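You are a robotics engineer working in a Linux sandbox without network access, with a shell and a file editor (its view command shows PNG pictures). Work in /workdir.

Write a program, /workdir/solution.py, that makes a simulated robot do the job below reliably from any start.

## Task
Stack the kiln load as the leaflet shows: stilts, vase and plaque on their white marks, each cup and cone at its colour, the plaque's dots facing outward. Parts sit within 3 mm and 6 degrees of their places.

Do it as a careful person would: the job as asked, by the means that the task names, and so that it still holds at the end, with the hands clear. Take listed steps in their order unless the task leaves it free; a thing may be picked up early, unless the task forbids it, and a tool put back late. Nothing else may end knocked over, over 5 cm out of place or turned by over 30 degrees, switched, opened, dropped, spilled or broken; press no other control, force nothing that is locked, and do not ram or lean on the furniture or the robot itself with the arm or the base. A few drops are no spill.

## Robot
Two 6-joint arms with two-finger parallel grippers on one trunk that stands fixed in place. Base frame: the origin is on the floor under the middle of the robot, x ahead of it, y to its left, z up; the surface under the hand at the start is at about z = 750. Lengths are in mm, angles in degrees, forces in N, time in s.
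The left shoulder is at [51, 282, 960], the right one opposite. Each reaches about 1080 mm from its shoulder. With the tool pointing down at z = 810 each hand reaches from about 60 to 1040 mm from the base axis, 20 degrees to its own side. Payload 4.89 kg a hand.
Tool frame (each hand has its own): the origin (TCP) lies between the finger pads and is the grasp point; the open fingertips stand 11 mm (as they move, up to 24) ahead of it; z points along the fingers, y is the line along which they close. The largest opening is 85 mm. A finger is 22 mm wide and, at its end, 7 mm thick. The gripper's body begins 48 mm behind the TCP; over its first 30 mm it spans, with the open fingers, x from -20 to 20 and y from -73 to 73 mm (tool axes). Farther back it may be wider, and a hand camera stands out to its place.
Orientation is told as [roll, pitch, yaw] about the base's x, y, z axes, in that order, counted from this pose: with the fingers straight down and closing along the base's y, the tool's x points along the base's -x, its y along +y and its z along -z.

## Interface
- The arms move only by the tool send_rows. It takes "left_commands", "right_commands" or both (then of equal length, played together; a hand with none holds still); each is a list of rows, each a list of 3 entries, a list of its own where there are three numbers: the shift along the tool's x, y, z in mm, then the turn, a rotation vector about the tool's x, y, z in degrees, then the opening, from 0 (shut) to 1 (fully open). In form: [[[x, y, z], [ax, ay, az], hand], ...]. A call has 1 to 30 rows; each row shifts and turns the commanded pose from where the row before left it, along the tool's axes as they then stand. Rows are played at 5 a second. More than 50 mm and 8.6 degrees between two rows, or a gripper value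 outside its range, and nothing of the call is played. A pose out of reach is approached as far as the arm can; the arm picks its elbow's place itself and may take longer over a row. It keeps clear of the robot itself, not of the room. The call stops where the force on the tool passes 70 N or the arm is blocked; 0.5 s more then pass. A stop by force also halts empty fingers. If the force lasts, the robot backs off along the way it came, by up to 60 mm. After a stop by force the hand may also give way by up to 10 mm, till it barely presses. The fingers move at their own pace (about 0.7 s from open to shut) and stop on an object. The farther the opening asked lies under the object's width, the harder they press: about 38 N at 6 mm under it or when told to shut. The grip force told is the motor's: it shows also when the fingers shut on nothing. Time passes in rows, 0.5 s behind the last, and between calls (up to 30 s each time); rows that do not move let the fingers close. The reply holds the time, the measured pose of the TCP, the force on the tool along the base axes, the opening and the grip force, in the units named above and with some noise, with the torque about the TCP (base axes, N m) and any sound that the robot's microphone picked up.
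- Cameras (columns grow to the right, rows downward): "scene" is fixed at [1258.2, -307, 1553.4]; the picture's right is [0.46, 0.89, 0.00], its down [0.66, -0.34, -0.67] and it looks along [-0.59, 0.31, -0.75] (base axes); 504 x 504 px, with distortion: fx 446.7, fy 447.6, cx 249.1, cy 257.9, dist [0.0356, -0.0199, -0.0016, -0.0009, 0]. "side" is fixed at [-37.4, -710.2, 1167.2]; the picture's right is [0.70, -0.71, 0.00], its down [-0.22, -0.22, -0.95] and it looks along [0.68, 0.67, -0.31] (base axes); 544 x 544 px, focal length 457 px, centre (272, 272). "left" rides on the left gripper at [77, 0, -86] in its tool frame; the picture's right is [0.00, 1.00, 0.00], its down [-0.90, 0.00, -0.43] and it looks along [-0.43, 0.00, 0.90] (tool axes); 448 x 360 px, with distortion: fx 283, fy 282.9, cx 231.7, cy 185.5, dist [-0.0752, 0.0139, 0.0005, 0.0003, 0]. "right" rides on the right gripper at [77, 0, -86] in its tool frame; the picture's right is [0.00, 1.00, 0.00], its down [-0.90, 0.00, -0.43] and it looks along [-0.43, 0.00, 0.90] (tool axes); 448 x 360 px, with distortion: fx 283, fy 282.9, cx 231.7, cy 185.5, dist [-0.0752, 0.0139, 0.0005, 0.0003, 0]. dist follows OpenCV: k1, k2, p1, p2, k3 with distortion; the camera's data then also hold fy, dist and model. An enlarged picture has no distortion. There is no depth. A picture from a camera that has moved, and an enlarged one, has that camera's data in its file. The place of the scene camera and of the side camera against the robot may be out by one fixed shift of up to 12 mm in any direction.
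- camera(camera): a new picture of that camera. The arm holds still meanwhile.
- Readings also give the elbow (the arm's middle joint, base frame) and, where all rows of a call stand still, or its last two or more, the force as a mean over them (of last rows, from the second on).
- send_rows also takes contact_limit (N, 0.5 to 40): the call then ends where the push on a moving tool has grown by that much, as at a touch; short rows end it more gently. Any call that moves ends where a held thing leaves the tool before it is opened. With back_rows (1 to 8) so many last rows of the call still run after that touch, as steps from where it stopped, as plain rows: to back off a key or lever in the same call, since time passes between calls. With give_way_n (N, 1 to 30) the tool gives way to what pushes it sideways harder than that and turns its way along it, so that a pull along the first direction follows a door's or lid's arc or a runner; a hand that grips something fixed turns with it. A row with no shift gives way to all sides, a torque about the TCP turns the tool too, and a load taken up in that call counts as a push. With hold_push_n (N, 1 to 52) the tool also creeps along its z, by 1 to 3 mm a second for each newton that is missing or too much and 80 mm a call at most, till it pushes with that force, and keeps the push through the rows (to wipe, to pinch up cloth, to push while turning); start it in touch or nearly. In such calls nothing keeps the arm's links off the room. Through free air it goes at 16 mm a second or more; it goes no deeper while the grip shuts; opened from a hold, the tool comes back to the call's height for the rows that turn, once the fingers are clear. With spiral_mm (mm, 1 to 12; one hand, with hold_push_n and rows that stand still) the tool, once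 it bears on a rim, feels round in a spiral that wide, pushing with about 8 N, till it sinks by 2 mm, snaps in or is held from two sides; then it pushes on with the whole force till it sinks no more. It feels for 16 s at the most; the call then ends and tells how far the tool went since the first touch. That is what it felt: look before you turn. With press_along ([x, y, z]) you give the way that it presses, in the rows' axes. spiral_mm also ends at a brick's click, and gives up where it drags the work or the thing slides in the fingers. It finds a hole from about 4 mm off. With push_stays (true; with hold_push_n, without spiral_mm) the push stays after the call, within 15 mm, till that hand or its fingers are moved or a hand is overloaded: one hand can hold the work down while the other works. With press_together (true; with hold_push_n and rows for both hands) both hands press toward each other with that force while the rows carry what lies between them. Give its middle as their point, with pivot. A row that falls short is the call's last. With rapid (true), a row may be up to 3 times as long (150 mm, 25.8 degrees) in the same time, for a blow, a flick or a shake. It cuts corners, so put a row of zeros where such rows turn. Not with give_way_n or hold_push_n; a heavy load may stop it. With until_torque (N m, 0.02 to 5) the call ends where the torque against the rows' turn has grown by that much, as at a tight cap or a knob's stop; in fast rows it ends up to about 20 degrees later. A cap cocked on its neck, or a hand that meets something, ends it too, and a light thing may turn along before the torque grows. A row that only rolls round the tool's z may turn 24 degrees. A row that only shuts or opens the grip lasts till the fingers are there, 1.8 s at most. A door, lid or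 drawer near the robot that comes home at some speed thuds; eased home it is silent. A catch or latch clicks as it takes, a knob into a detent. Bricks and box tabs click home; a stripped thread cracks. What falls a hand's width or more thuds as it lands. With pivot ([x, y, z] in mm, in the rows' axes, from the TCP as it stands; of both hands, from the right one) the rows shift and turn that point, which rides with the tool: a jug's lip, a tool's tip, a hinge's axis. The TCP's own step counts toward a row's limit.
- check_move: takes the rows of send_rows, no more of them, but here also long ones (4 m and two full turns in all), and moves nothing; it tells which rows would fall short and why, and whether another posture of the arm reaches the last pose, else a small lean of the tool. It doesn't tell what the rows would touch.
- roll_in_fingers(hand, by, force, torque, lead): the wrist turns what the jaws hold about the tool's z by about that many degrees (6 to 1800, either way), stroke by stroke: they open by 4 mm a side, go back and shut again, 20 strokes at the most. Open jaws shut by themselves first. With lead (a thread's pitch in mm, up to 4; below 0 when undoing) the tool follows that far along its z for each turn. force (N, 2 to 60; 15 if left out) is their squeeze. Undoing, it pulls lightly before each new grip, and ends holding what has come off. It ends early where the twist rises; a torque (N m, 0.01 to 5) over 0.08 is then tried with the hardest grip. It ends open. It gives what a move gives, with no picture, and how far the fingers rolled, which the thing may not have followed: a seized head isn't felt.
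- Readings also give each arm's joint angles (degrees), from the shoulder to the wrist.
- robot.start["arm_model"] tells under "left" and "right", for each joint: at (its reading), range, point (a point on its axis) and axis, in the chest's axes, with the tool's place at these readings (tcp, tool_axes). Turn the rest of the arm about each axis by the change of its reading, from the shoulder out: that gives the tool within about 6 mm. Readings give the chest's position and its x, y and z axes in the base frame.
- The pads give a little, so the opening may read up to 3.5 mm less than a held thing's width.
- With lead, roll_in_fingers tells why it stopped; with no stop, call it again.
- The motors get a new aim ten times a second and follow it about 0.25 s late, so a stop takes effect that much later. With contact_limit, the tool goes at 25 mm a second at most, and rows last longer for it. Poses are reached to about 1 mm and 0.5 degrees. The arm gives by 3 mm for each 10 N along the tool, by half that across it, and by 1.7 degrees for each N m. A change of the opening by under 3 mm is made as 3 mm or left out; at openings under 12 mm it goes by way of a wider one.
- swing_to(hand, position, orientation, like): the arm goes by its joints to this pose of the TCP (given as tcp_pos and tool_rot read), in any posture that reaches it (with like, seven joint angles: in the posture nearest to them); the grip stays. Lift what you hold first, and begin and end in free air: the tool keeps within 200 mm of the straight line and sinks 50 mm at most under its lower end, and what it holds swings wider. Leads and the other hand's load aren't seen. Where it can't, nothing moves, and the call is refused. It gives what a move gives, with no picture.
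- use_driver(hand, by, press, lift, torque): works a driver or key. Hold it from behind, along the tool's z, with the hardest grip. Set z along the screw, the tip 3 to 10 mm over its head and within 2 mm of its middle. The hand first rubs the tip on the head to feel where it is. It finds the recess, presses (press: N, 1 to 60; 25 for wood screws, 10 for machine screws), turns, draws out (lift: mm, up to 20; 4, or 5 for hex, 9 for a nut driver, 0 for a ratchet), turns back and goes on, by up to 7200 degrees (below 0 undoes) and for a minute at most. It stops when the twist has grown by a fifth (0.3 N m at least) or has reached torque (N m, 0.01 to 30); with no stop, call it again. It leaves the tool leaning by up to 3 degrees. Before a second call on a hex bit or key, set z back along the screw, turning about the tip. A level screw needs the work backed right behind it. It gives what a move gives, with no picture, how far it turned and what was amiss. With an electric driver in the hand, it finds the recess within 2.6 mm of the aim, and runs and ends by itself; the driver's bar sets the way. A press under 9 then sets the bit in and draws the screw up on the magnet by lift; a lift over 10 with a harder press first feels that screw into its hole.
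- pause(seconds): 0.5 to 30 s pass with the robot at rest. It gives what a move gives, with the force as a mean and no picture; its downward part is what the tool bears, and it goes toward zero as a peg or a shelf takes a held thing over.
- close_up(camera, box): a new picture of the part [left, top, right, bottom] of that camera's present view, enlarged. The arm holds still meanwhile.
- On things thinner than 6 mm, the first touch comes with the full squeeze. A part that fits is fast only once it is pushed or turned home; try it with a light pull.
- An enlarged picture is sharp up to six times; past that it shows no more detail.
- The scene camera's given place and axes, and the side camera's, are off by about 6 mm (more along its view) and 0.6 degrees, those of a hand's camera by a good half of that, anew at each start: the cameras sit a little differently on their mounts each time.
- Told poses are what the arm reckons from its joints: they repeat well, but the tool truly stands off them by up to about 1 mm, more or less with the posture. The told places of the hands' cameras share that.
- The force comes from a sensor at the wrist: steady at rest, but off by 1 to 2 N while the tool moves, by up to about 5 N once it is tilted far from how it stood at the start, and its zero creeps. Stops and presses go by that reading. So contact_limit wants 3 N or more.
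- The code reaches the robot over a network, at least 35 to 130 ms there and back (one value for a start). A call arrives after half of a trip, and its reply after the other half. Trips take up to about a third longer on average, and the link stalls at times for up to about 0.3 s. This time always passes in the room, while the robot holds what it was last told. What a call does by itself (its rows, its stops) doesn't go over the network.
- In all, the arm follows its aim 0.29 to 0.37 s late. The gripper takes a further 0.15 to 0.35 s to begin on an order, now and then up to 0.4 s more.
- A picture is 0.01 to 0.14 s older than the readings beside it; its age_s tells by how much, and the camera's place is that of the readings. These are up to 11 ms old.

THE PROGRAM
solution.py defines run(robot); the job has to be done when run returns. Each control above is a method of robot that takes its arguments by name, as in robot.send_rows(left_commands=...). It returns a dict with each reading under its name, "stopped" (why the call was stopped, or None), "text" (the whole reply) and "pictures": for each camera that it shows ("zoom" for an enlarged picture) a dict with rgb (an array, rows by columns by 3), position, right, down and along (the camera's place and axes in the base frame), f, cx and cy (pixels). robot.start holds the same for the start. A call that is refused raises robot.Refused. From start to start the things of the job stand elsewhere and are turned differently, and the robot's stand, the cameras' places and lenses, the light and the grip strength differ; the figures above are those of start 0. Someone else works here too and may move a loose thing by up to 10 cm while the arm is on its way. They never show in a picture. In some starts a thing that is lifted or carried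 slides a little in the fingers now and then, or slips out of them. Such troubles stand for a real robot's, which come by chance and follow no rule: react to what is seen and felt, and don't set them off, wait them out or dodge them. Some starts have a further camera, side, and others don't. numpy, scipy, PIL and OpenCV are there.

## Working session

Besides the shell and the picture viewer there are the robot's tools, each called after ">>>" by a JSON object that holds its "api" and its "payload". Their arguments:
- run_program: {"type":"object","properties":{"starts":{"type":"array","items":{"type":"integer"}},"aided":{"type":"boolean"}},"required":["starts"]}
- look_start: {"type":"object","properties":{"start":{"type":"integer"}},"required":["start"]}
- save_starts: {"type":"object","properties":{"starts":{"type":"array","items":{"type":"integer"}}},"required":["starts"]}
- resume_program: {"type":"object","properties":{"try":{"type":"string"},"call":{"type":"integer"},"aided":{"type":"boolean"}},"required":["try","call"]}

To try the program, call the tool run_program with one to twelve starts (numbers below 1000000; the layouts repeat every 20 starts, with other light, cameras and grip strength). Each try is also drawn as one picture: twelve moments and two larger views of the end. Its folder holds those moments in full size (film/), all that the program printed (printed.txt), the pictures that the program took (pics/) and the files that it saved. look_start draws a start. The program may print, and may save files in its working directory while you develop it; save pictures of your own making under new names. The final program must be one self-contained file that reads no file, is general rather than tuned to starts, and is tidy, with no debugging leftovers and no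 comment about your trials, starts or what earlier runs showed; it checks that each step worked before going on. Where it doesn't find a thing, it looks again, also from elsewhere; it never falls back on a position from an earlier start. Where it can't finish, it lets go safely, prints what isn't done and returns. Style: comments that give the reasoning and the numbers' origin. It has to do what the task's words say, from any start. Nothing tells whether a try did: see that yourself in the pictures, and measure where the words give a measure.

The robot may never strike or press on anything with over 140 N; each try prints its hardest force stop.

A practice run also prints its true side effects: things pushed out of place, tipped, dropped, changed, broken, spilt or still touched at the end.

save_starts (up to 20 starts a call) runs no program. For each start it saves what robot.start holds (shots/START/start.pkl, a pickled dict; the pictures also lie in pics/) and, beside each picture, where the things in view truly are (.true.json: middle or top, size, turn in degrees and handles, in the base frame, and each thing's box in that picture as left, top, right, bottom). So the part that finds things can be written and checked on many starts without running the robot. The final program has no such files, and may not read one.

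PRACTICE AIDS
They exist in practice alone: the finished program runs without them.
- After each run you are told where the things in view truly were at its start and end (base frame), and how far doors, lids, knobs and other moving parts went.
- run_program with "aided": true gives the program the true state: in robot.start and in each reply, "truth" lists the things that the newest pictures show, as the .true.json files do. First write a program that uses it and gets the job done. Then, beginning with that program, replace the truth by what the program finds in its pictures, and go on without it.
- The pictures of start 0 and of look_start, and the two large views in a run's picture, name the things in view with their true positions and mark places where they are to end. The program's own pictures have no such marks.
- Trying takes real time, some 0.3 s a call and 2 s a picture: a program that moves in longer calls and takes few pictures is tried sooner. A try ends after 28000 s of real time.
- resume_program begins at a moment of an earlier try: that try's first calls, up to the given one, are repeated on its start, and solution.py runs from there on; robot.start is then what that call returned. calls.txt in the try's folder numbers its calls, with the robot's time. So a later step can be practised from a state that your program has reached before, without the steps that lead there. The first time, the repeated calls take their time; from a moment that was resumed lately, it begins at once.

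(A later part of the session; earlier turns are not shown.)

View /workdir/tmp/o.png

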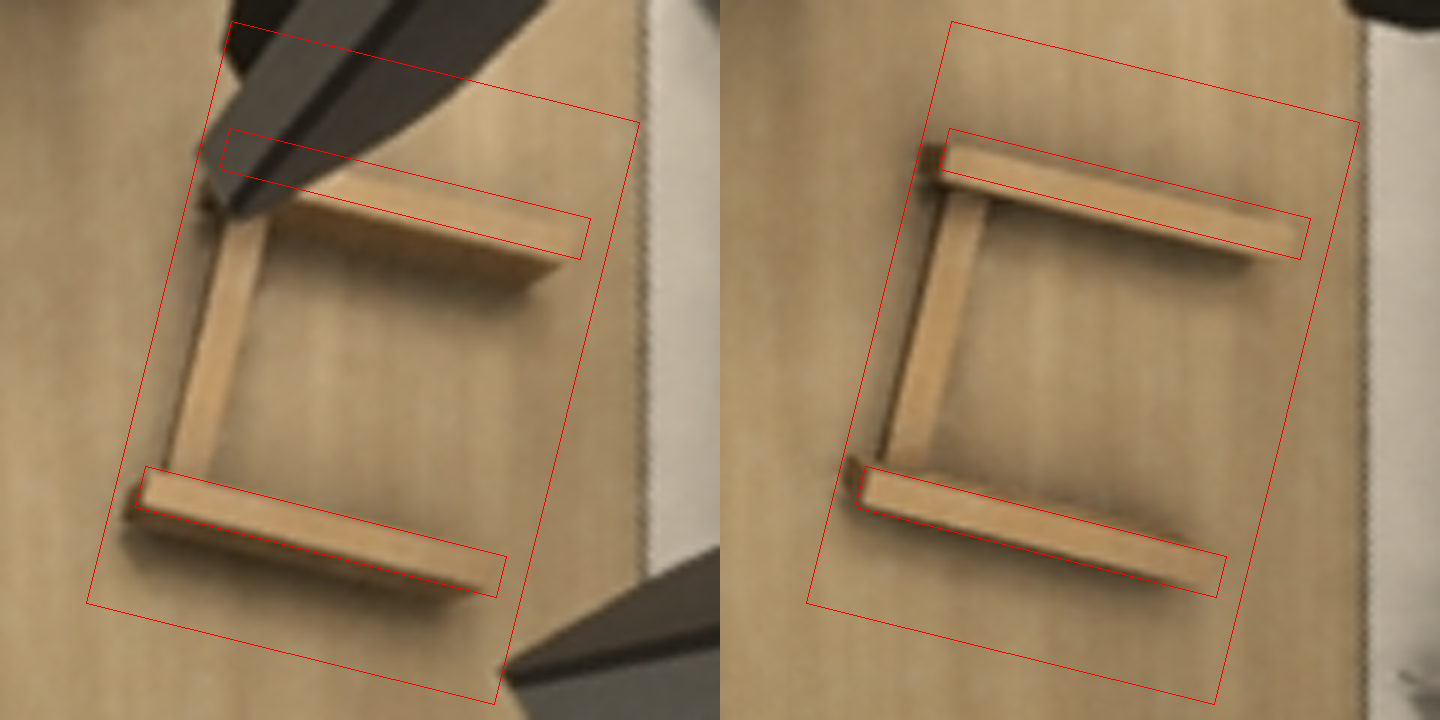

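```bash
cd /workdir; ls; ls runs | tail -8; wc -l src/*; cat runs/019_start12/log.txt | cut -c1-220 | tail -60
```

```text
build.sh
pics
runs
shots
solution.py
src
src_v1
src_v2
start0
tmp
017_start10
017_start12
017_start13
017_start3
017_start7
018_start1
019_start10
019_start12
  134 src/10_geometry.py
  105 src/20_parts.py
  226 src/30_views.py
  240 src/40_search.py
  168 src/50_arm.py
  131 src/60_plan.py
  765 src/70_job.py
 1769 total
[26 36] found slab 0.74
[38 60]    aligned [ 76.7  -0.  -85.9   0.7   0.   -0.4]
[38 60] right camera calibrated; its views agree within 0.2 mm
[51 89]    aligned [ 76.7  -0.1 -86.8  -0.3   0.   -1.5]
[51 89] left camera calibrated; its views agree within 0.3 mm
[51 89] found shelf 0.90 at [829. 227. 772.]
[51 89] found cover 0.83 at [ 829. -218.  772.]
[51 89] found rack 0.70 at [ 687. -300.  750.]
[51 89] found green cone 0.94 at [ 810. -368.  750.]
[51 89] found pink cup 0.91 at [421. 264. 750.]
[51 89] found short prop 0.89 at [822.   2. 750.]
[51 89] found short prop 0.89 at [ 779. -471.  750.]
[51 89] found short prop 0.88 at [ 627. -167.  750.]
[51 89] found vase 0.88 at [ 607. -393.  750.]
[51 89] found yellow cone 0.84 at [ 730. -394.  750.]
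[51 89] found blue cup 0.78 at [533. 320. 750.]
[51 89] found stilt 0.78 at [648. 177. 750.]
[51 89] found tall prop 0.73 at [573. -61. 750.]
[51 89] found stilt 0.71 at [573. 155. 750.]
[51 89] found plaque 0.69 at [ 703. -177.  750.]
[51 89] found tall prop 0.65 at [580.  67. 750.]
[51 89]    leads [(0.86, array([ 735., -273.,  757.])), (0.86, array([ 734., -272.,  757.])), (0.86, array([ 735., -272.,  757.])), (0.09, array([ 944., -408.,  777.]))]
[58 121] NOTE studied pink cone q=0.95 like 0.95 middle [ 733.3 -271.8  757.1] lean 90
[58 121]    leads [(0.71, array([857., 369., 801.])), (0.59, array([858., 369., 801.])), (0.27, array([531., 323., 801.])), (0.27, array([521., 313., 801.]))]
[65 141] NOTE studied tall prop q=0.85 like 0.79 middle [854.8 369.1 800.6] lean 0
[65 141] NOTE drags 10 -80 -15 with right
[68 170]    measured pink cone q=0.95 moved [-0.1 -0.   0.  -0.   0.   0. ]
[72 181]       TRUE pink witness cone [740.0, -349.0, 753.0] yaw -102.0 tilt 90
[79 194] NOTE studied pink cone q=0.73 like 0.99 middle [ 739.6 -350.5  758.1] lean 91
[79 194] True 20.921530157
[79 194]    plan right cost 24.3 lean 1 to 0 open 26
[81 202]    measured pink cone q=0.92 moved [ 0.   0.   0.3  0.   0.  -0. ]
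[85 210]       TRUE pink witness cone [738.0, -349.0, 754.0] yaw -115.0 tilt 98
[86 211] Traceback (most recent call last):
  File "solution.py", line 1814, in run
    try: job.run()
         ~~~~~~~^^
  File "solution.py", line 1828, in jobrun
    t0=time.process_time(); print(self.set_aside(part),time.process_time()-t0)
                                  ~~~~~~~~~~~~~~^^^^^^
  File "solution.py", line 1588, in set_aside
    goal = self.pick(part, [spot @ resting(part.shape, attitude) for spot in spots
                            for attitude in attitudes if attitude[0, 2] < 0.1])
  File "solution.py", line 1531, in pick
    arm.fail(f"the fingers closed to {found:.0f} mm at the {part.name}")
    ~~~~~~~~^^^^^^^^^^^^^^^^^^^^^^^^^^^^^^^^^^^^^^^^^^^^^^^^^^^^^^^^^^^^
  File "solution.py", line 842, in fail
    raise Trouble(why)
<run_path>.Trouble: the fingers closed to 5 mm at the pink cone

[86 211] cpu 48.846044623000004
```

```bash
cd /workdir; cat src/10_geometry* src/20_parts*
```

```text
import collections
import copy
import functools
import itertools

import cv2
import numpy as np
from scipy.optimize import least_squares
from scipy.spatial import ConvexHull
from scipy.spatial.transform import Rotation

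TABLE = 750.0  # height of the table top, from the robot's description


class Trouble(Exception):
    """A step did not work; the message says what was seen or felt."""


# ---------------------------------------------------------------------------------------
# Poses are 4 x 4 matrices; lengths are in mm and angles in degrees throughout.
# ---------------------------------------------------------------------------------------

def pose(rotation, position=(0, 0, 0)):
    out = np.eye(4)
    out[:3, :3], out[:3, 3] = rotation, position
    return out


def shift(x=0.0, y=0.0, z=0.0):
    return pose(np.eye(3), (x, y, z))


def turn(axis, degrees):
    return pose(Rotation.from_euler(axis, degrees, degrees=True).as_matrix())


def twist(six):
    """The pose given by a shift and a rotation vector."""
    return pose(Rotation.from_rotvec(six[3:], degrees=True).as_matrix(), six[:3])


def untwist(matrix):
    return np.r_[matrix[:3, 3], Rotation.from_matrix(matrix[:3, :3]).as_rotvec(degrees=True)]


def inverse(matrix):
    return pose(matrix[:3, :3].T, -matrix[:3, :3].T @ matrix[:3, 3])


def moved(matrix, points):
    return np.asarray(points) @ matrix[:3, :3].T + matrix[:3, 3]


def wrap(angle, period=360.0):
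    return (angle + period / 2) % period - period / 2


def heading(vector):
    return np.degrees(np.arctan2(vector[1], vector[0]))


def lean(matrix):
    """The angle between a pose's z axis and the vertical, 0 when upright."""
    return np.degrees(np.arccos(np.clip(matrix[2, 2], -1, 1)))


def level(matrix):
    """The same place and heading, standing exactly upright."""
    return shift(*matrix[:3, 3]) @ turn("z", heading(matrix[:3, 0]))


def circle(radius, z, x=0.0, y=0.0, corners=36, first=0.0):
    angles = np.radians(first + np.arange(corners) * 360 / corners)
    return np.c_[x + radius * np.cos(angles), y + radius * np.sin(angles), np.full(corners, z)]


def triangle(side, z, x=0.0, y=0.0):
    """An equilateral triangle about its centroid, with a corner along +y."""
    return circle(side / np.sqrt(3), z, x, y, corners=3, first=90)


def rectangle(length, width, z, y=0.0):
    return np.array([[a * length / 2, y + b * width / 2, z]
                     for a, b in ((1, 1), (-1, 1), (-1, -1), (1, -1))])


def box(xs, ys, zs):
    return np.array(list(itertools.product(xs, ys, zs)), float)


def lathe(profile, x=0.0, y=0.0):
    return np.vstack([circle(radius, z, x, y) for radius, z in profile])


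def dotted(loop, spacing):
    """Evenly spaced points along a closed polygon, and the direction at each."""
    steps = np.roll(loop, -1, axis=0) - loop
    lengths = np.linalg.norm(steps, axis=1)
    ends = np.cumsum(lengths)
    count = max(3, int(ends[-1] / spacing))
    along = (np.arange(count) + 0.5) * ends[-1] / count
    edge = np.searchsorted(ends, along)
    directions = steps[edge] / lengths[edge, None]
    return loop[edge] + directions * (along - ends[edge] + lengths[edge])[:, None], directions


class Shape:
    """A body as a union of convex pieces, with the lines that show on its surface."""

    def __init__(self, pieces, lines=()):
        self.pieces, self.lines = list(pieces), list(lines)
        self.planes = [np.unique(ConvexHull(p).equations.round(4), axis=0) for p in self.pieces]
        self.points = np.vstack(self.pieces)
        low, high = self.points.min(axis=0), self.points.max(axis=0)
        self.height = high[2]
        self.middle = (low + high) / 2
        self.radius = np.linalg.norm(self.points - self.middle, axis=1).max()

    def hides(self, eye, points, margin):
        """Which points the body, grown by the margin, hides from the eye (body frame)."""
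        hidden = np.zeros(len(points), bool)
        rays = points - eye
        share = np.clip(rays @ (self.middle - eye) / (rays ** 2).sum(axis=1), 0, 1)
        miss = np.linalg.norm(eye + share[:, None] * rays - self.middle, axis=1)
        near = miss < self.radius + 3 * abs(margin)
        for planes in self.planes if near.any() else ():
            outside = planes[:, :3] @ eye + planes[:, 3] - margin
            rate = rays[near] @ planes[:, :3].T
            crossing = -outside / np.where(rate == 0, 1e-9, rate)
            enters = np.where(rate < 0, crossing, 0).max(axis=1)
            leaves = np.where(rate >= 0, crossing, 1).min(axis=1)
            hidden[near] |= np.maximum(enters, 0) < np.minimum(leaves, 1)
        return hidden


# ---------------------------------------------------------------------------------------
# The kit. Sizes were measured in enlarged pictures. A part's origin is the middle of its
# foot; seen from the kiln's front, x points to the right and y to the back.
# ---------------------------------------------------------------------------------------

POSTS = ((0.0, 52.0), (-80.0, -50.0), (80.0, -50.0))  # pegs, props and the plates' holes
RINGS = ((-43.0, 0.0), (43.0, 0.0))                   # the cups' marks on the slab
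VASE_MARK = (-68.0, 32.0)                             # the shelf's two white marks
PLAQUE_MARK = (0.0, -46.0)
FINGER_HOLES = ((-27.0, 5.0), (27.0, 5.0))            # a plate is lifted by the web between
SOCKETS = ((-30.0, -2.0), (0.0, -2.0), (30.0, -2.0))  # in the plaque, corners to the back
SLAB_TOP, PLATE_TOP, SOCKET_FLOOR, RACK_FLOOR = 20.0, 9.0, 6.0, 4.0
TALL, SHORT, SPIGOT = 85.0, 70.0, 16.0                # the props' shoulders, and what is above


def plate(marks=()):
    holes = ([circle(6.7, PLATE_TOP, *at) for at in POSTS]
             + [circle(15.3, PLATE_TOP, *at) for at in FINGER_HOLES])
    return Shape([box((-99.9, 99.9), (-69.9, 69.9), (0, PLATE_TOP))],
                 [rectangle(199.8, 139.8, PLATE_TOP), *holes, *marks])


def prop(shoulder):
    rim, top = shoulder - 0.4, shoulder + SPIGOT + 0.4
    return Shape([lathe([(13.4, 0), (14, 0.6), (14, rim)]),
                  lathe([(6, rim), (6, top - 2), (4, top)])],
                 [circle(14, rim), circle(4, top), circle(13.4, 0)])


def cone():
    foot, waist, tip = triangle(16.2, 0), triangle(16.4, 30), triangle(5.3, 54)
    ridges = [np.array([a[k], b[k]]) for a, b in ((foot, waist), (waist, tip)) for k in range(3)]
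    return Shape([np.vstack([foot, waist, tip])], [tip, foot, *ridges])


SLAB = Shape([box((-99.9, 99.9), (-69.9, 69.9), (0, 19))]
             + [lathe([(5.8, 19.5), (5.8, 24.5), (4, 26.5)], *at) for at in POSTS],
             [circle(r, SLAB_TOP, *at) for at in RINGS for r in (27.2, 32)]
             + [rectangle(199.8, 139.8, 19)] + [circle(4, 26.5, *at) for at in POSTS])
SHELF = plate([circle(22.2, PLATE_TOP + 0.3, *VASE_MARK), circle(26.8, PLATE_TOP + 0.3, *VASE_MARK),
               rectangle(94, 34, PLATE_TOP + 0.3, PLAQUE_MARK[1])])
COVER = plate()
STAND = Shape([box((x - 7, x + 7), (-62, 62), (0, 22)) for x in (-58, 58)])  # under a waiting plate
RACK = Shape([box((-65, 65), (-19, 19), (0, 12))],
             [rectangle(130, 38, 12)] + [circle(10.3, 12, x) for x in (-44, 0, 44)])
STILT = Shape([lathe([(23.3, 0), (24, 1), (24, 11.2), (21, 14.2)])]
              + [lathe([(3, 14.2), (1.1, 18)], *at) for at in circle(13.5, 0, corners=3)[:, :2]],
              [circle(21, 14.2), circle(24, 11.2), circle(23.3, 0)])
CUP = Shape([lathe([(22.8, 0), (24.4, 3.5), (26.3, 23), (24.3, 47.2)])],
            [circle(20.8, 47.1), circle(24.3, 47.2), circle(22.8, 0)])
VASE = Shape([lathe([(17, 0), (19.6, 3.4), (20.8, 20), (20.7, 23.9), (19.1, 29), (11, 43)]),
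              lathe([(10.5, 44), (13.9, 52.7), (12.5, 53.6)])], [circle(12.5, 53.6), circle(17, 0)])
PLAQUE = Shape([box((-45, 45), (-15, 15), (0, 16.2))],
               [rectangle(90, 30, z) for z in (16.2, 0)]
               + [triangle(22.8, 16.2, *at) for at in SOCKETS])
TALL_PROP, SHORT_PROP, CONE = prop(TALL), prop(SHORT), cone()

ROUND, PLATES = (TALL_PROP, SHORT_PROP, CUP, VASE), (SHELF, COVER)

# The ways in which a shape can rest, by how many quarter turns in the fingers set it upright.
UPRIGHT, ON_SIDE, UPSIDE_DOWN = np.eye(4), turn("x", 90), turn("x", 180)
RESTS = {shape: [[UPRIGHT], [ON_SIDE]] for shape in (TALL_PROP, SHORT_PROP, CONE)}
RESTS |= {shape: [[UPRIGHT], [ON_SIDE], [UPSIDE_DOWN]] for shape in (STILT, CUP, VASE)}
RESTS |= {shape: [[UPRIGHT]] for shape in PLATES}
RESTS[PLAQUE] = [[UPRIGHT], [turn("y", 90), turn("y", -90)], [ON_SIDE, turn("x", -90), UPSIDE_DOWN]]


def resting(shape, attitude):
    """A shape in some attitude, with its middle over the origin and its lowest point at 0."""
    middle = moved(attitude, shape.middle)
    return shift(-middle[0], -middle[1], -moved(attitude, shape.points)[:, 2].min()) @ attitude


def turns_to_right(shape, at):
    """How many quarter turns a part is from upright."""
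    return max((attitude[2, :3] @ at[2, :3], turns)
               for turns, attitudes in enumerate(RESTS[shape]) for attitude in attitudes)[1]


def tip_reach(opening):
    """How far the fingertips stand ahead of the TCP: they swing on links of 57 mm."""
    return 24.2 - 57 + np.sqrt(57 ** 2 - (opening / 2 - 6) ** 2)


@functools.cache
def fingers(opening):
    """Both fingers in the tool frame, as the other hand's camera shows them from two sides."""
    pad, tip = opening / 2, tip_reach(opening)
    pieces = []
    for side in (1, -1):
        for sections in (((11, pad, pad + 7, tip), (11, pad, pad + 13, tip - 12),
                          (11, pad, pad + 13, tip - 40)),
                         ((14, pad, pad + 32, tip - 41), (14, 30, 61 + pad / 5, -90)),
                         ((20, pad, pad + 14, tip - 38), (20, 5, 20, -80))):
            pieces.append(np.vstack([box((-half, half), (side * inner, side * outer), [z])
                                     for half, inner, outer, z in sections]))
    return Shape(pieces)


HAND_BODY = Shape([box((-20, 20), (-38, 38), (-47, -95)),       # palm
                   lathe([(39, -95), (39, -240)]),              # body and force sensor
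                   box((38, 98), (-22, 22), (-81, -114)),       # camera
                   box((-55, -28), (-19, 19), (-81, -120))])    # connector
```

```bash
cd /workdir; cat src/30_views* src/40_search*
```

```text
# ---------------------------------------------------------------------------------------
# Pictures, and measuring a body in them by its edges
# ---------------------------------------------------------------------------------------

class View:
    """An undistorted picture from a hand's camera, with the hand that shows in it."""

    def __init__(self, picture, camera, opening):
        self.rgb = picture["rgb"].astype(np.float32)
        self.size = np.array(self.rgb.shape[1::-1])
        self.f, self.centre = picture["f"], np.array([picture["cx"], picture["cy"]])
        self.told, self.camera, self.reading = camera_pose(picture), camera, camera.reading
        self.hand = fingers(round(opening))
        red, green, blue = cv2.split(cv2.GaussianBlur(self.rgb, (0, 0), 0.8))
        # Colour differences count double: shadows change the brightness but not the hue.
        self.channels = cv2.merge([(red + green + blue) / 3, 2 * (red - green), 2 * (green - blue)])

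    @property
    def pose(self):
        return self.camera.offset @ self.told @ self.camera.mount

    @property
    def tool(self):
        return self.camera.offset @ self.told @ inverse(self.camera.told_mount)

    def project(self, points, camera=None):
        local = moved(inverse(self.pose if camera is None else camera), points)
        return self.centre + self.f * local[..., :2] / np.maximum(local[..., 2:], 1)

    def scale(self, point):
        """Pixels to the millimetre at a point."""
        return self.f / max(moved(inverse(self.pose), point)[2], 1)

    def shows(self, points, bodies=()):
        """Which points lie in the picture, clear of the hand and of these (shape, pose)."""
        pixels = self.project(points)
        seen = ((pixels > 3) & (pixels < self.size - 4)).all(axis=1)
        for shape, at, margin in [(self.hand, self.tool, 1.5), *((s, a, -0.3) for s, a in bodies)]:
            back = inverse(at)
            seen[seen] = ~shape.hides(moved(back, self.pose[:3, 3]), moved(back, points[seen]),
                                      margin)
        return seen

    def outline(self, shape, at):
        """Each piece's silhouette, as a loop of points in the body's frame."""
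        return [piece[cv2.convexHull(self.project(moved(at, piece)).astype(np.float32),
                                     returnPoints=False)[:, 0]] for piece in shape.pieces]


def camera_pose(picture):
    axes = np.column_stack([picture["right"], picture["down"], picture["along"]])
    return pose(Rotation.from_matrix(axes).as_matrix(), picture["position"])


def sample(image, pixels):
    pixels = np.float32(pixels)
    return cv2.remap(image, pixels[..., 0], pixels[..., 1], cv2.INTER_LINEAR,
                     borderMode=cv2.BORDER_REPLICATE)


class Edges:
    """What a view shows across the lines where a body at some pose would have its edges."""

    def __init__(self, view, shape, at, others, reach):
        self.view = view
        self.scale = view.scale(moved(at, shape.middle))
        loops = view.outline(shape, at) + shape.lines
        points, directions = (np.vstack(a) for a in
                              zip(*(dotted(loop, max(1.0, 6 / self.scale)) for loop in loops)))
        seen = view.shows(moved(at, points), [(shape, at), *others])
        self.points = points[seen]
        self.pixels = view.project(moved(at, self.points))
        along = view.project(moved(at, self.points + 0.1 * directions[seen])) - self.pixels
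        along /= np.linalg.norm(along, axis=1, keepdims=True) + 1e-9
        self.normals = along[:, ::-1] * (1, -1)
        self.half = int(reach * self.scale) + 4
        self.strength = np.zeros((len(self.points), 2 * self.half + 1), np.float32)
        if len(self.points):
            across = np.arange(-self.half - 1, self.half + 2)[:, None] * self.normals[:, None]
            # Averaging along the edge takes out the camera's grain.
            profile = np.mean([sample(view.channels, (self.pixels + k * along)[:, None] + across)
                               for k in (-3, -1.5, 0, 1.5, 3)], axis=0)
            self.strength = np.linalg.norm(profile[:, 2:] - profile[:, :-2], axis=2) / 2
        # An edge stands out from the slope around it, which a shadow's soft rim doesn't.
        # Grain leaves about 1 grey level a pixel, so from 2.5 on it counts as half sure.
        floor = cv2.morphologyEx(self.strength, cv2.MORPH_OPEN, np.ones((1, 11), np.uint8)) \
            if len(self.points) else 0
        sharp = (self.strength - floor) ** 2
        self.sureness = sharp / (sharp + 2.5 ** 2)

    def offsets(self, at, camera=None):
        """How far, in pixels across each line, the edges move when the body stands at `at`."""
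        pixels = self.view.project(moved(at, self.points), camera)
        return ((pixels - self.pixels) * self.normals).sum(axis=1)

    def nearest(self, spread):
        """The best edge near each line: its offset in pixels, and how sure it is."""
        left, mid, right = self.strength[:, :-2], self.strength[:, 1:-1], self.strength[:, 2:]
        steps = np.arange(1 - self.half, self.half)
        weight = (self.sureness[:, 1:-1] * ((mid >= left) & (mid > right))
                  * np.exp(-0.5 * (steps / spread) ** 2))
        best = np.arange(len(mid)), (weight * mid ** 0.3).argmax(axis=1)
        bend = np.minimum(left[best] - 2 * mid[best] + right[best], -1e-6)
        return steps[best[1]] + np.clip((left[best] - right[best]) / (2 * bend), -1, 1), weight[best]


class Trial:
    """One guess at a body's pose, to be bettered against some views.

    `play` tells how far the guess may be out along and about the axes of `frame`.
    """

    def __init__(self, views, shape, guess, play, others, frame):
        self.views, self.shape, self.guess, self.others = views, shape, guess, others
        self.frame = shift(*moved(guess, shape.middle)) if frame is None else frame
        self.free = np.flatnonzero(play)
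        self.play = np.array(play, float)[self.free]
        self.values, self.coarse = np.zeros(len(self.free)), 1.0

    def placed(self, values):
        six = np.zeros(6)
        six[self.free] = values
        return self.frame @ twist(six) @ inverse(self.frame) @ self.guess

    def edges(self, reach):
        edges = (Edges(view, self.shape, self.placed(self.values), self.others, reach)
                 for view in self.views)
        return [e for e in edges if len(e.points) > 10]

    def search(self):
        """Try all poses within the play; return the share of edges that the best one meets."""
        ends = [moved(self.placed(end), self.shape.points) for end in np.diag(self.play)]
        edges = self.edges(np.linalg.norm(np.linalg.norm(
            ends - moved(self.guess, self.shape.points), axis=2).max(axis=1)))
        if not edges:
            return 0.0
        rates = [np.array([e.offsets(self.placed(0.1 * unit)) * 10
                           for unit in np.eye(len(self.free))]) for e in edges]
        # The grid is as fine as 2 pixels where 6000 poses allow it.
        counts = self.play * np.sqrt((np.hstack(rates) ** 2).mean(axis=1)) / 2
        while np.prod(2 * (counts / self.coarse).round() + 1) > 6000:
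            self.coarse *= 1.15
        grid = np.array(list(itertools.product(*(
            np.arange(-n, n + 1) * p / max(n, 1)
            for p, n in zip(self.play, (counts / self.coarse).round())))))
        votes = 0
        for e, rate in zip(edges, rates):
            soft = cv2.GaussianBlur(e.sureness, (0, 1), 0.8 * self.coarse)
            index = np.clip((grid @ rate).round().astype(int) + e.half, 0, 2 * e.half)
            votes = votes + soft[np.arange(len(soft)), index].sum(axis=1)
        self.values = grid[np.argmax(votes)]
        return votes.max() / sum(len(e.points) for e in edges)

    def polish(self):
        """Draw the pose onto the nearest edges; return it, and the share that confirm it."""
        scale = min(view.scale(moved(self.guess, self.shape.middle)) for view in self.views)
        for spread in (3.0 * self.coarse, 2.5, 1.5):
            edges = self.edges(2.5 * spread / scale)
            if not edges:
                return self.guess, 0.0
            found = [e.nearest(spread) for e in edges]

            def misfit(values):
                at = self.placed(values)
                return np.concatenate([(e.offsets(at) - offset) * np.sqrt(weight)
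                                       for e, (offset, weight) in zip(edges, found)]
                                      + [0.5 * values / self.play])

            self.values = least_squares(misfit, self.values, loss="cauchy", f_scale=spread / 3,
                                        max_nfev=15).x
        at = self.placed(self.values)
        return at, np.concatenate([weight * (abs(e.offsets(at) - offset) < 1.5)
                                   for e, (offset, weight) in zip(edges, found)]).mean()


def fit(views, shape, guesses, play, others=(), frame=None):
    """Measure a body from one or more guesses: its pose, and the share of edges confirmed.

    Without a frame, the play counts along and about the base's axes, at the body's middle.
    """
    trials = [Trial(views, shape, guess, play, others, frame)
              for guess in np.reshape(guesses, (-1, 4, 4))]
    trials.sort(key=lambda trial: -trial.search())
    return max((trial.polish() for trial in trials[:4]), key=lambda result: result[1])


def spikes_turn(view, at):
    """The turn that brings a stilt's model onto its three dark spikes."""
    grey = [sample(view.channels, view.project(moved(at, circle(r, 15.5, corners=120)))[None])[0, :, 0]
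            for r in (8, 13.5, 19)]
    dark = np.log((grey[0] + grey[2]) / 2 + 4) - np.log(grey[1] + 4)
    return turn("z", 3 * np.argmax(np.convolve(np.tile(dark, 3), np.hanning(11), "same")[120:240]
                                   .reshape(3, 40).sum(axis=0)))


def calibrate(camera, views, slab):
    """Find how a camera really sits on its hand from views of the slab; return the slab.

    The told mount is out by about 4 mm and 0.4 degrees. Views from several sides and
    heights agree on one place for the slab only with the true mount.
    """
    poses = [fit([view], SLAB, slab, (9, 9, 4, 0, 0, 3))[0] for view in views]
    spread = np.r_[[4.0] * 3, [0.4] * 3, 20, 20, 2, 10]
    values = np.r_[untwist(camera.mount), np.zeros(4)]

    def placed(trial):
        return slab @ shift(*trial[6:9]) @ turn("z", trial[9])

    for window in (3.0, 2.0, 1.5):
        edges = [Edges(view, SLAB, at, (), 3) for view, at in zip(views, poses)]
        found = [e.nearest(window) for e in edges]

        def misfit(trial):
            # Edges count in tenths: those of one view share that view's error of pose.
            return np.concatenate(
                [(e.offsets(placed(trial), e.view.told @ twist(trial[:6])) - offset)
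                 * np.sqrt(weight) for e, (offset, weight) in zip(edges, found)]
                + [2 * trial / spread])

        values = least_squares(misfit, values, loss="soft_l1", x_scale=spread).x
        camera.mount = twist(values[:6])
        poses = [fit([view], SLAB, placed(values), (1, 1, 1, 0, 0, 0.5))[0] for view in views]
    scatter = max(np.linalg.norm((at - placed(values))[:2, 3]) for at in poses)
    return placed(values), scatter


# ---------------------------------------------------------------------------------------
# Finding things anywhere on the table
# ---------------------------------------------------------------------------------------

CELL = 2.0                                    # of the maps; a wide view resolves 1.6 mm
MAP_X = np.arange(200.0, 1120.0, CELL)        # all of the table that the hands can reach
MAP_Y = np.arange(-700.0, 760.0, CELL)


def log_chroma(rgb):
    red, green, blue = cv2.split(np.log(cv2.GaussianBlur(rgb, (0, 0), 0.8) + 4))
    return red - green, green - blue


def commonest_chroma(views):
    """The wood's colour as one camera renders it: the commonest colour in wide views."""
    a, b = (np.concatenate(c).ravel() for c in zip(*(log_chroma(view.rgb) for view in views)))
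    counts, a_bins, b_bins = np.histogram2d(a, b, 100, ((-0.3, 0.7), (-0.2, 0.8)),
                                            weights=np.concatenate([v.rgb for v in views])[..., 1].ravel())
    i, j = np.unravel_index(cv2.GaussianBlur(counts, (0, 0), 2).argmax(), counts.shape)
    near = (abs(a - a_bins[i]) < 0.05) & (abs(b - b_bins[j]) < 0.08)
    return np.median(a[near]), np.median(b[near])


def tints(view):
    """Each pixel's colour against the wood's, which cancels the light and the camera's cast.

    The first value runs from blue through grey and wood to yellow, the second from green to red.
    """
    a, b = (c - wood for c, wood in zip(log_chroma(view.rgb), view.camera.wood))
    return cv2.merge([0.47 * a + 0.88 * b, 0.88 * a - 0.47 * b])


# What the parts' colours read as; cream and grey lie between (-0.1, 0) and (-0.28, 0).
TINTS = {"terracotta": (0.27, 0.3), "pink": (-0.06, 0.25), "green": (0, -0.26),
         "yellow": (0.5, -0.23), "blue": (-0.48, -0.08)}


def read_colours(view, marks, colours):
    """Which of the marks, each given by points on it, has which of the colours."""
    seen = [np.median(sample(tints(view), view.project(mark)[None])[0], axis=0) for mark in marks]
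    return min(itertools.permutations(colours),
               key=lambda order: np.sum((np.array([TINTS[c] for c in order]) - seen) ** 2))


def colour_maps(view):
    """How much each pixel looks like each colour, from 0 to 1; borders lie between the TINTS."""
    warm, rosy = cv2.split(tints(view))

    def ramp(value, none, full):
        return np.clip((value - none) / (full - none), 0, 1).astype(np.float32)

    neutral = ramp(abs(rosy), 0.1, 0.05)
    return {"terracotta": ramp(rosy, 0.1, 0.2) * ramp(warm - 0.4 * rosy, -0.06, 0.02),
            "pink": ramp(rosy, 0.05, 0.14) * ramp(warm - 0.4 * rosy, 0.02, -0.06),
            "green": ramp(rosy, -0.07, -0.16) * ramp(warm + rosy, 0.1, 0) * ramp(warm, -0.3, -0.2),
            "yellow": ramp(rosy, -0.05, -0.13) * ramp(warm + rosy, -0.02, 0.08),
            "blue": ramp(warm + rosy, -0.33, -0.45) * ramp(warm - rosy, -0.15, -0.25),
            "pale": ramp(warm, -0.03, -0.11) * ramp(warm, -0.42, -0.34) * neutral,
            "wood": ramp(warm, -0.13, -0.09) * neutral}


def hand_mask(view):
    """1 where the picture shows the room, 0 where it shows the fingers."""
    mask = np.ones(view.size[::-1], np.float32)
    for loop in view.outline(view.hand, view.tool):
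        cv2.fillConvexPoly(mask, np.int32(view.project(moved(view.tool, loop))), 0)
    return cv2.erode(mask, np.ones((9, 9), np.uint8))


def from_above(view, image, z):
    """An image of a view, laid out on the map as if all that it shows lay at height z."""
    corners = np.float32([[0, 0], [1, 0], [1, 1], [0, 1]]) * 50
    foot = view.pose[:2, 3] + 100 * view.pose[:2, 2]
    cells = (foot + corners - (MAP_X[0], MAP_Y[0])) / CELL
    pixels = view.project(np.c_[foot + corners, np.full(4, z)])
    to_pixels = cv2.getPerspectiveTransform(np.float32(cells), np.float32(pixels))
    return cv2.warpPerspective(image, to_pixels, (len(MAP_X), len(MAP_Y)),
                               flags=cv2.INTER_LINEAR | cv2.WARP_INVERSE_MAP)


def find_flat(views, shape, z, taken=(), near=None):
    """The pose at which a flat thing's lines, with its foot at z, best match the views.

    Edges are kept as directions with the angle doubled, so that light and dark don't matter.
    """
    field, cover = 0, 0
    for view in views:
        flat = from_above(view, view.channels, z + shape.lines[0][0, 2])
        seen = cv2.erode(from_above(view, hand_mask(view), z + shape.lines[0][0, 2]),
                         np.ones((5, 5), np.uint8))
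        gx, gy = (cv2.Sobel(flat, -1, *order) / 8 for order in ((1, 0), (0, 1)))
        doubled = np.dstack([(gx * gx - gy * gy).sum(axis=2), (2 * gx * gy).sum(axis=2)])
        field = field + doubled * (seen / ((gx * gx + gy * gy).sum(axis=2) + 4.0 ** 2))[..., None]
        cover = cover + seen
    field = cv2.GaussianBlur(field / np.maximum(cover, 1)[..., None], (0, 0), 1.2)
    points, directions = (np.vstack(a) for a in zip(*(dotted(l, CELL) for l in shape.lines)))
    half = int(shape.radius / CELL) + 2
    field = cv2.copyMakeBorder(field, *[half] * 4, cv2.BORDER_CONSTANT)
    free = np.ones(cover.shape, np.float32)
    for at in taken:
        cv2.circle(free, np.int32((at[:2, 3] - (MAP_X[0], MAP_Y[0])) / CELL), int(70 / CELL), 0, -1)
    # Near a given point, only 160 mm to each side are searched.
    rows, columns = (np.flatnonzero(abs(axis - near[k]) < 160) if near is not None
                     else np.arange(len(axis)) for axis, k in ((MAP_Y, 1), (MAP_X, 0)))
    field = field[rows[0]:rows[-1] + 2 * half + 1, columns[0]:columns[-1] + 2 * half + 1]
    free, best = free[np.ix_(rows, columns)], (-1.0, None)
    for yaw in range(0, 360, 4):
        cells = (moved(turn("z", yaw), points)[:, :2] / CELL).round().astype(int) + half
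        angle = 2 * np.radians(heading(directions.T) + yaw + 90)
        stencil = np.zeros((2 * half + 1, 2 * half + 1, 2), np.float32)
        stencil[cells[:, 1], cells[:, 0]] = np.c_[np.cos(angle), np.sin(angle)] / len(points)
        _, score, _, (i, j) = cv2.minMaxLoc(cv2.matchTemplate(field, stencil, cv2.TM_CCORR) * free)
        if score > best[0]:
            best = score, shift(MAP_X[columns[i]], MAP_Y[rows[j]], z) @ turn("z", yaw)
    return best[::-1]


def facing_most(views, point, count):
    """The views that have a point nearest to their middle."""
    return sorted(views, key=lambda view: abs(view.project(point) / view.size - 0.5).max())[:count]


def fallen_plate(view, shape, point):
    """Guesses at a plate near a point, at any height of the load and on slopes to 30 degrees.

    A sloping plane is a level one to a camera that is turned the other way.
    """
    slopes = [np.eye(4)] + [turn("z", way) @ turn("x", angle) @ turn("z", -way)
                            for angle in (15, 30) for way in range(0, 360, 60)]
    for z, slope in itertools.product(TABLE + np.arange(0, 201, 20), slopes):
        frame = shift(*point[:2], z) @ slope @ shift(-point[0], -point[1], -z)
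        turned = copy.copy(view)
        turned.told = inverse(frame) @ view.told
        at, score = find_flat([turned], shape, z, near=point)
        yield score, frame @ at


def room_limits(views, slab):
    """Where the bare wood ends: at the leaflets ahead (x) and at the wall on the left (y)."""
    seen = sum(from_above(view, hand_mask(view), TABLE) for view in views)
    wood = sum(from_above(view, colour_maps(view)["wood"] * hand_mask(view), TABLE)
               for view in views) / np.maximum(seen, 0.5)
    x, y = slab[:2, 3]
    ahead = wood[abs(MAP_Y - y) < 350].mean(axis=0)
    left = wood[:, abs(MAP_X - x + 100) < 200].mean(axis=1)
    return (np.r_[MAP_X[(MAP_X > x) & (ahead < 0.35)], MAP_X[-1]][0],
            np.r_[MAP_Y[(MAP_Y > y) & (left < 0.35)], MAP_Y[-1]][0])


class Survey:
    """Wide views in which to look for parts by their colour and outline."""

    def __init__(self, views):
        self.views = views
        self.colours = [colour_maps(view) for view in views]
        self.clear = [hand_mask(view) for view in views]
        for clear in self.clear:
            clear[[0, -1]] = clear[:, [0, -1]] = 0

    def explain(self, colour, points):
        """Take no more notice of a colour within the outline of these points."""
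        for view, colours in zip(self.views, self.colours):
            outline = np.int32(cv2.convexHull(np.float32(view.project(points))))
            cv2.fillConvexPoly(colours[colour], outline, 0)

    def likeness(self, colour, shape, at, offsets):
        """For each offset of a pose: the colour just inside the silhouette less that outside."""
        total, count = 0, 0
        middle = moved(at, shape.middle)
        for view, colours, clear in zip(self.views, self.colours, self.clear):
            if abs(view.project(middle) / view.size - 0.5).max() > 0.5:
                continue
            shifts = view.project(middle + offsets) - view.project(middle)
            scale = view.scale(middle)
            outline = cv2.convexHull(np.float32(view.project(moved(at, shape.points))))[:, 0]
            rim, along = dotted(outline, 4 * scale)
            outward = along[:, ::-1] * (1, -1) * scale
            inside, outside = (shifts[:, None] + rim + mm * outward for mm in (-2.5, 3.5))
            valid = sample(clear, outside) * sample(clear, inside)
            contrast = sample(colours[colour], inside) - sample(colours[colour], outside)
            total, count = total + (valid * contrast).mean(axis=1), count + valid.mean(axis=1)
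        # A thing that shows only in part earns only that part of its score.
        return np.zeros(len(offsets)) + total / np.maximum(count, 0.9)

    def mouth_first(self, colour, at):
        """Whether a cup at this pose has its colour under its foot, and none in its mouth."""
        votes = 0
        for (view, colours), (z, sign) in itertools.product(zip(self.views, self.colours),
                                                            ((0, -1), (CUP.height, 1))):
            disc = moved(at, circle(12, z))
            ray = view.pose[:3, 3] - disc.mean(axis=0)
            facing = max(0, sign * ray @ at[:3, 2] / np.linalg.norm(ray))
            votes += sign * facing * (0.5 - sample(colours[colour], view.project(disc)[None]).mean())
        debug(f"   mouth {votes:.2f}")
        return votes > 0

    def spots(self, colour, z):
        """Places at a height where all views that see them show this colour, the best first."""
        seen = sum(from_above(view, clear, z) for view, clear in zip(self.views, self.clear))
        share = sum(from_above(view, colours[colour] * clear, z)
                    for view, colours, clear in zip(self.views, self.colours, self.clear))
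        share = cv2.GaussianBlur(share / np.maximum(seen, 0.5), (0, 0), 3)
        # Walls and leaflets are pale too, but run on for longer than a part does.
        share -= np.max([cv2.morphologyEx(share, cv2.MORPH_OPEN, np.ones(size, np.uint8))
                         for size in ((55, 1), (1, 55))], axis=0)
        peaks = (share > 0.12) & (share >= cv2.dilate(share, np.ones((13, 13), np.uint8)))
        cells = sorted(zip(*np.nonzero(peaks)), key=lambda cell: -share[cell])
        return [np.array([MAP_X[i], MAP_Y[j]]) for j, i in cells]

    def guesses(self, colour, shape, attitudes, foot, reach, rises=(0,)):
        """For each attitude, the (likeness, pose) that is best near a point; the best first."""
        steps = np.arange(-reach, reach + 1, 3.0)
        offsets = np.array(list(itertools.product(steps, steps, rises)))
        found = []
        for attitude in attitudes:
            at = shift(*foot) @ resting(shape, attitude)
            scores = self.likeness(colour, shape, at, offsets)
            found.append((scores.max(), shift(*offsets[scores.argmax()]) @ at))
        return sorted(found, key=lambda guess: -guess[0])

    def confirm(self, colour, shape, at, others):
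        """A pose bettered by the four views that face it most, and a score for it up to 1."""
        middle = moved(at, shape.middle)
        views = facing_most(self.views, middle, 4)
        swivel = 0 if shape in (*ROUND, STILT) and lean(at) < 5 else 15
        likeness = self.likeness(colour, shape, at, np.zeros((1, 3)))[0]
        if likeness < 0.2:
            return at, 0.0
        at, quality = fit(views, shape, at, (4, 4, 0, 0, 0, swivel), others)
        return at, (likeness + quality) / 2


def all_around(shape, rests, tilts=(np.eye(4),)):
    """Rests and tilts of them at every heading that looks different, 15 degrees apart."""
    for rest, tilt in itertools.product(rests, tilts):
        same = {PLAQUE: 180, CONE: 120}.get(shape, 15) if abs((tilt @ rest)[2, 2]) > 0.99 else 360
        for yaw in range(0, same, 15):
            yield turn("z", yaw) @ tilt @ rest
```

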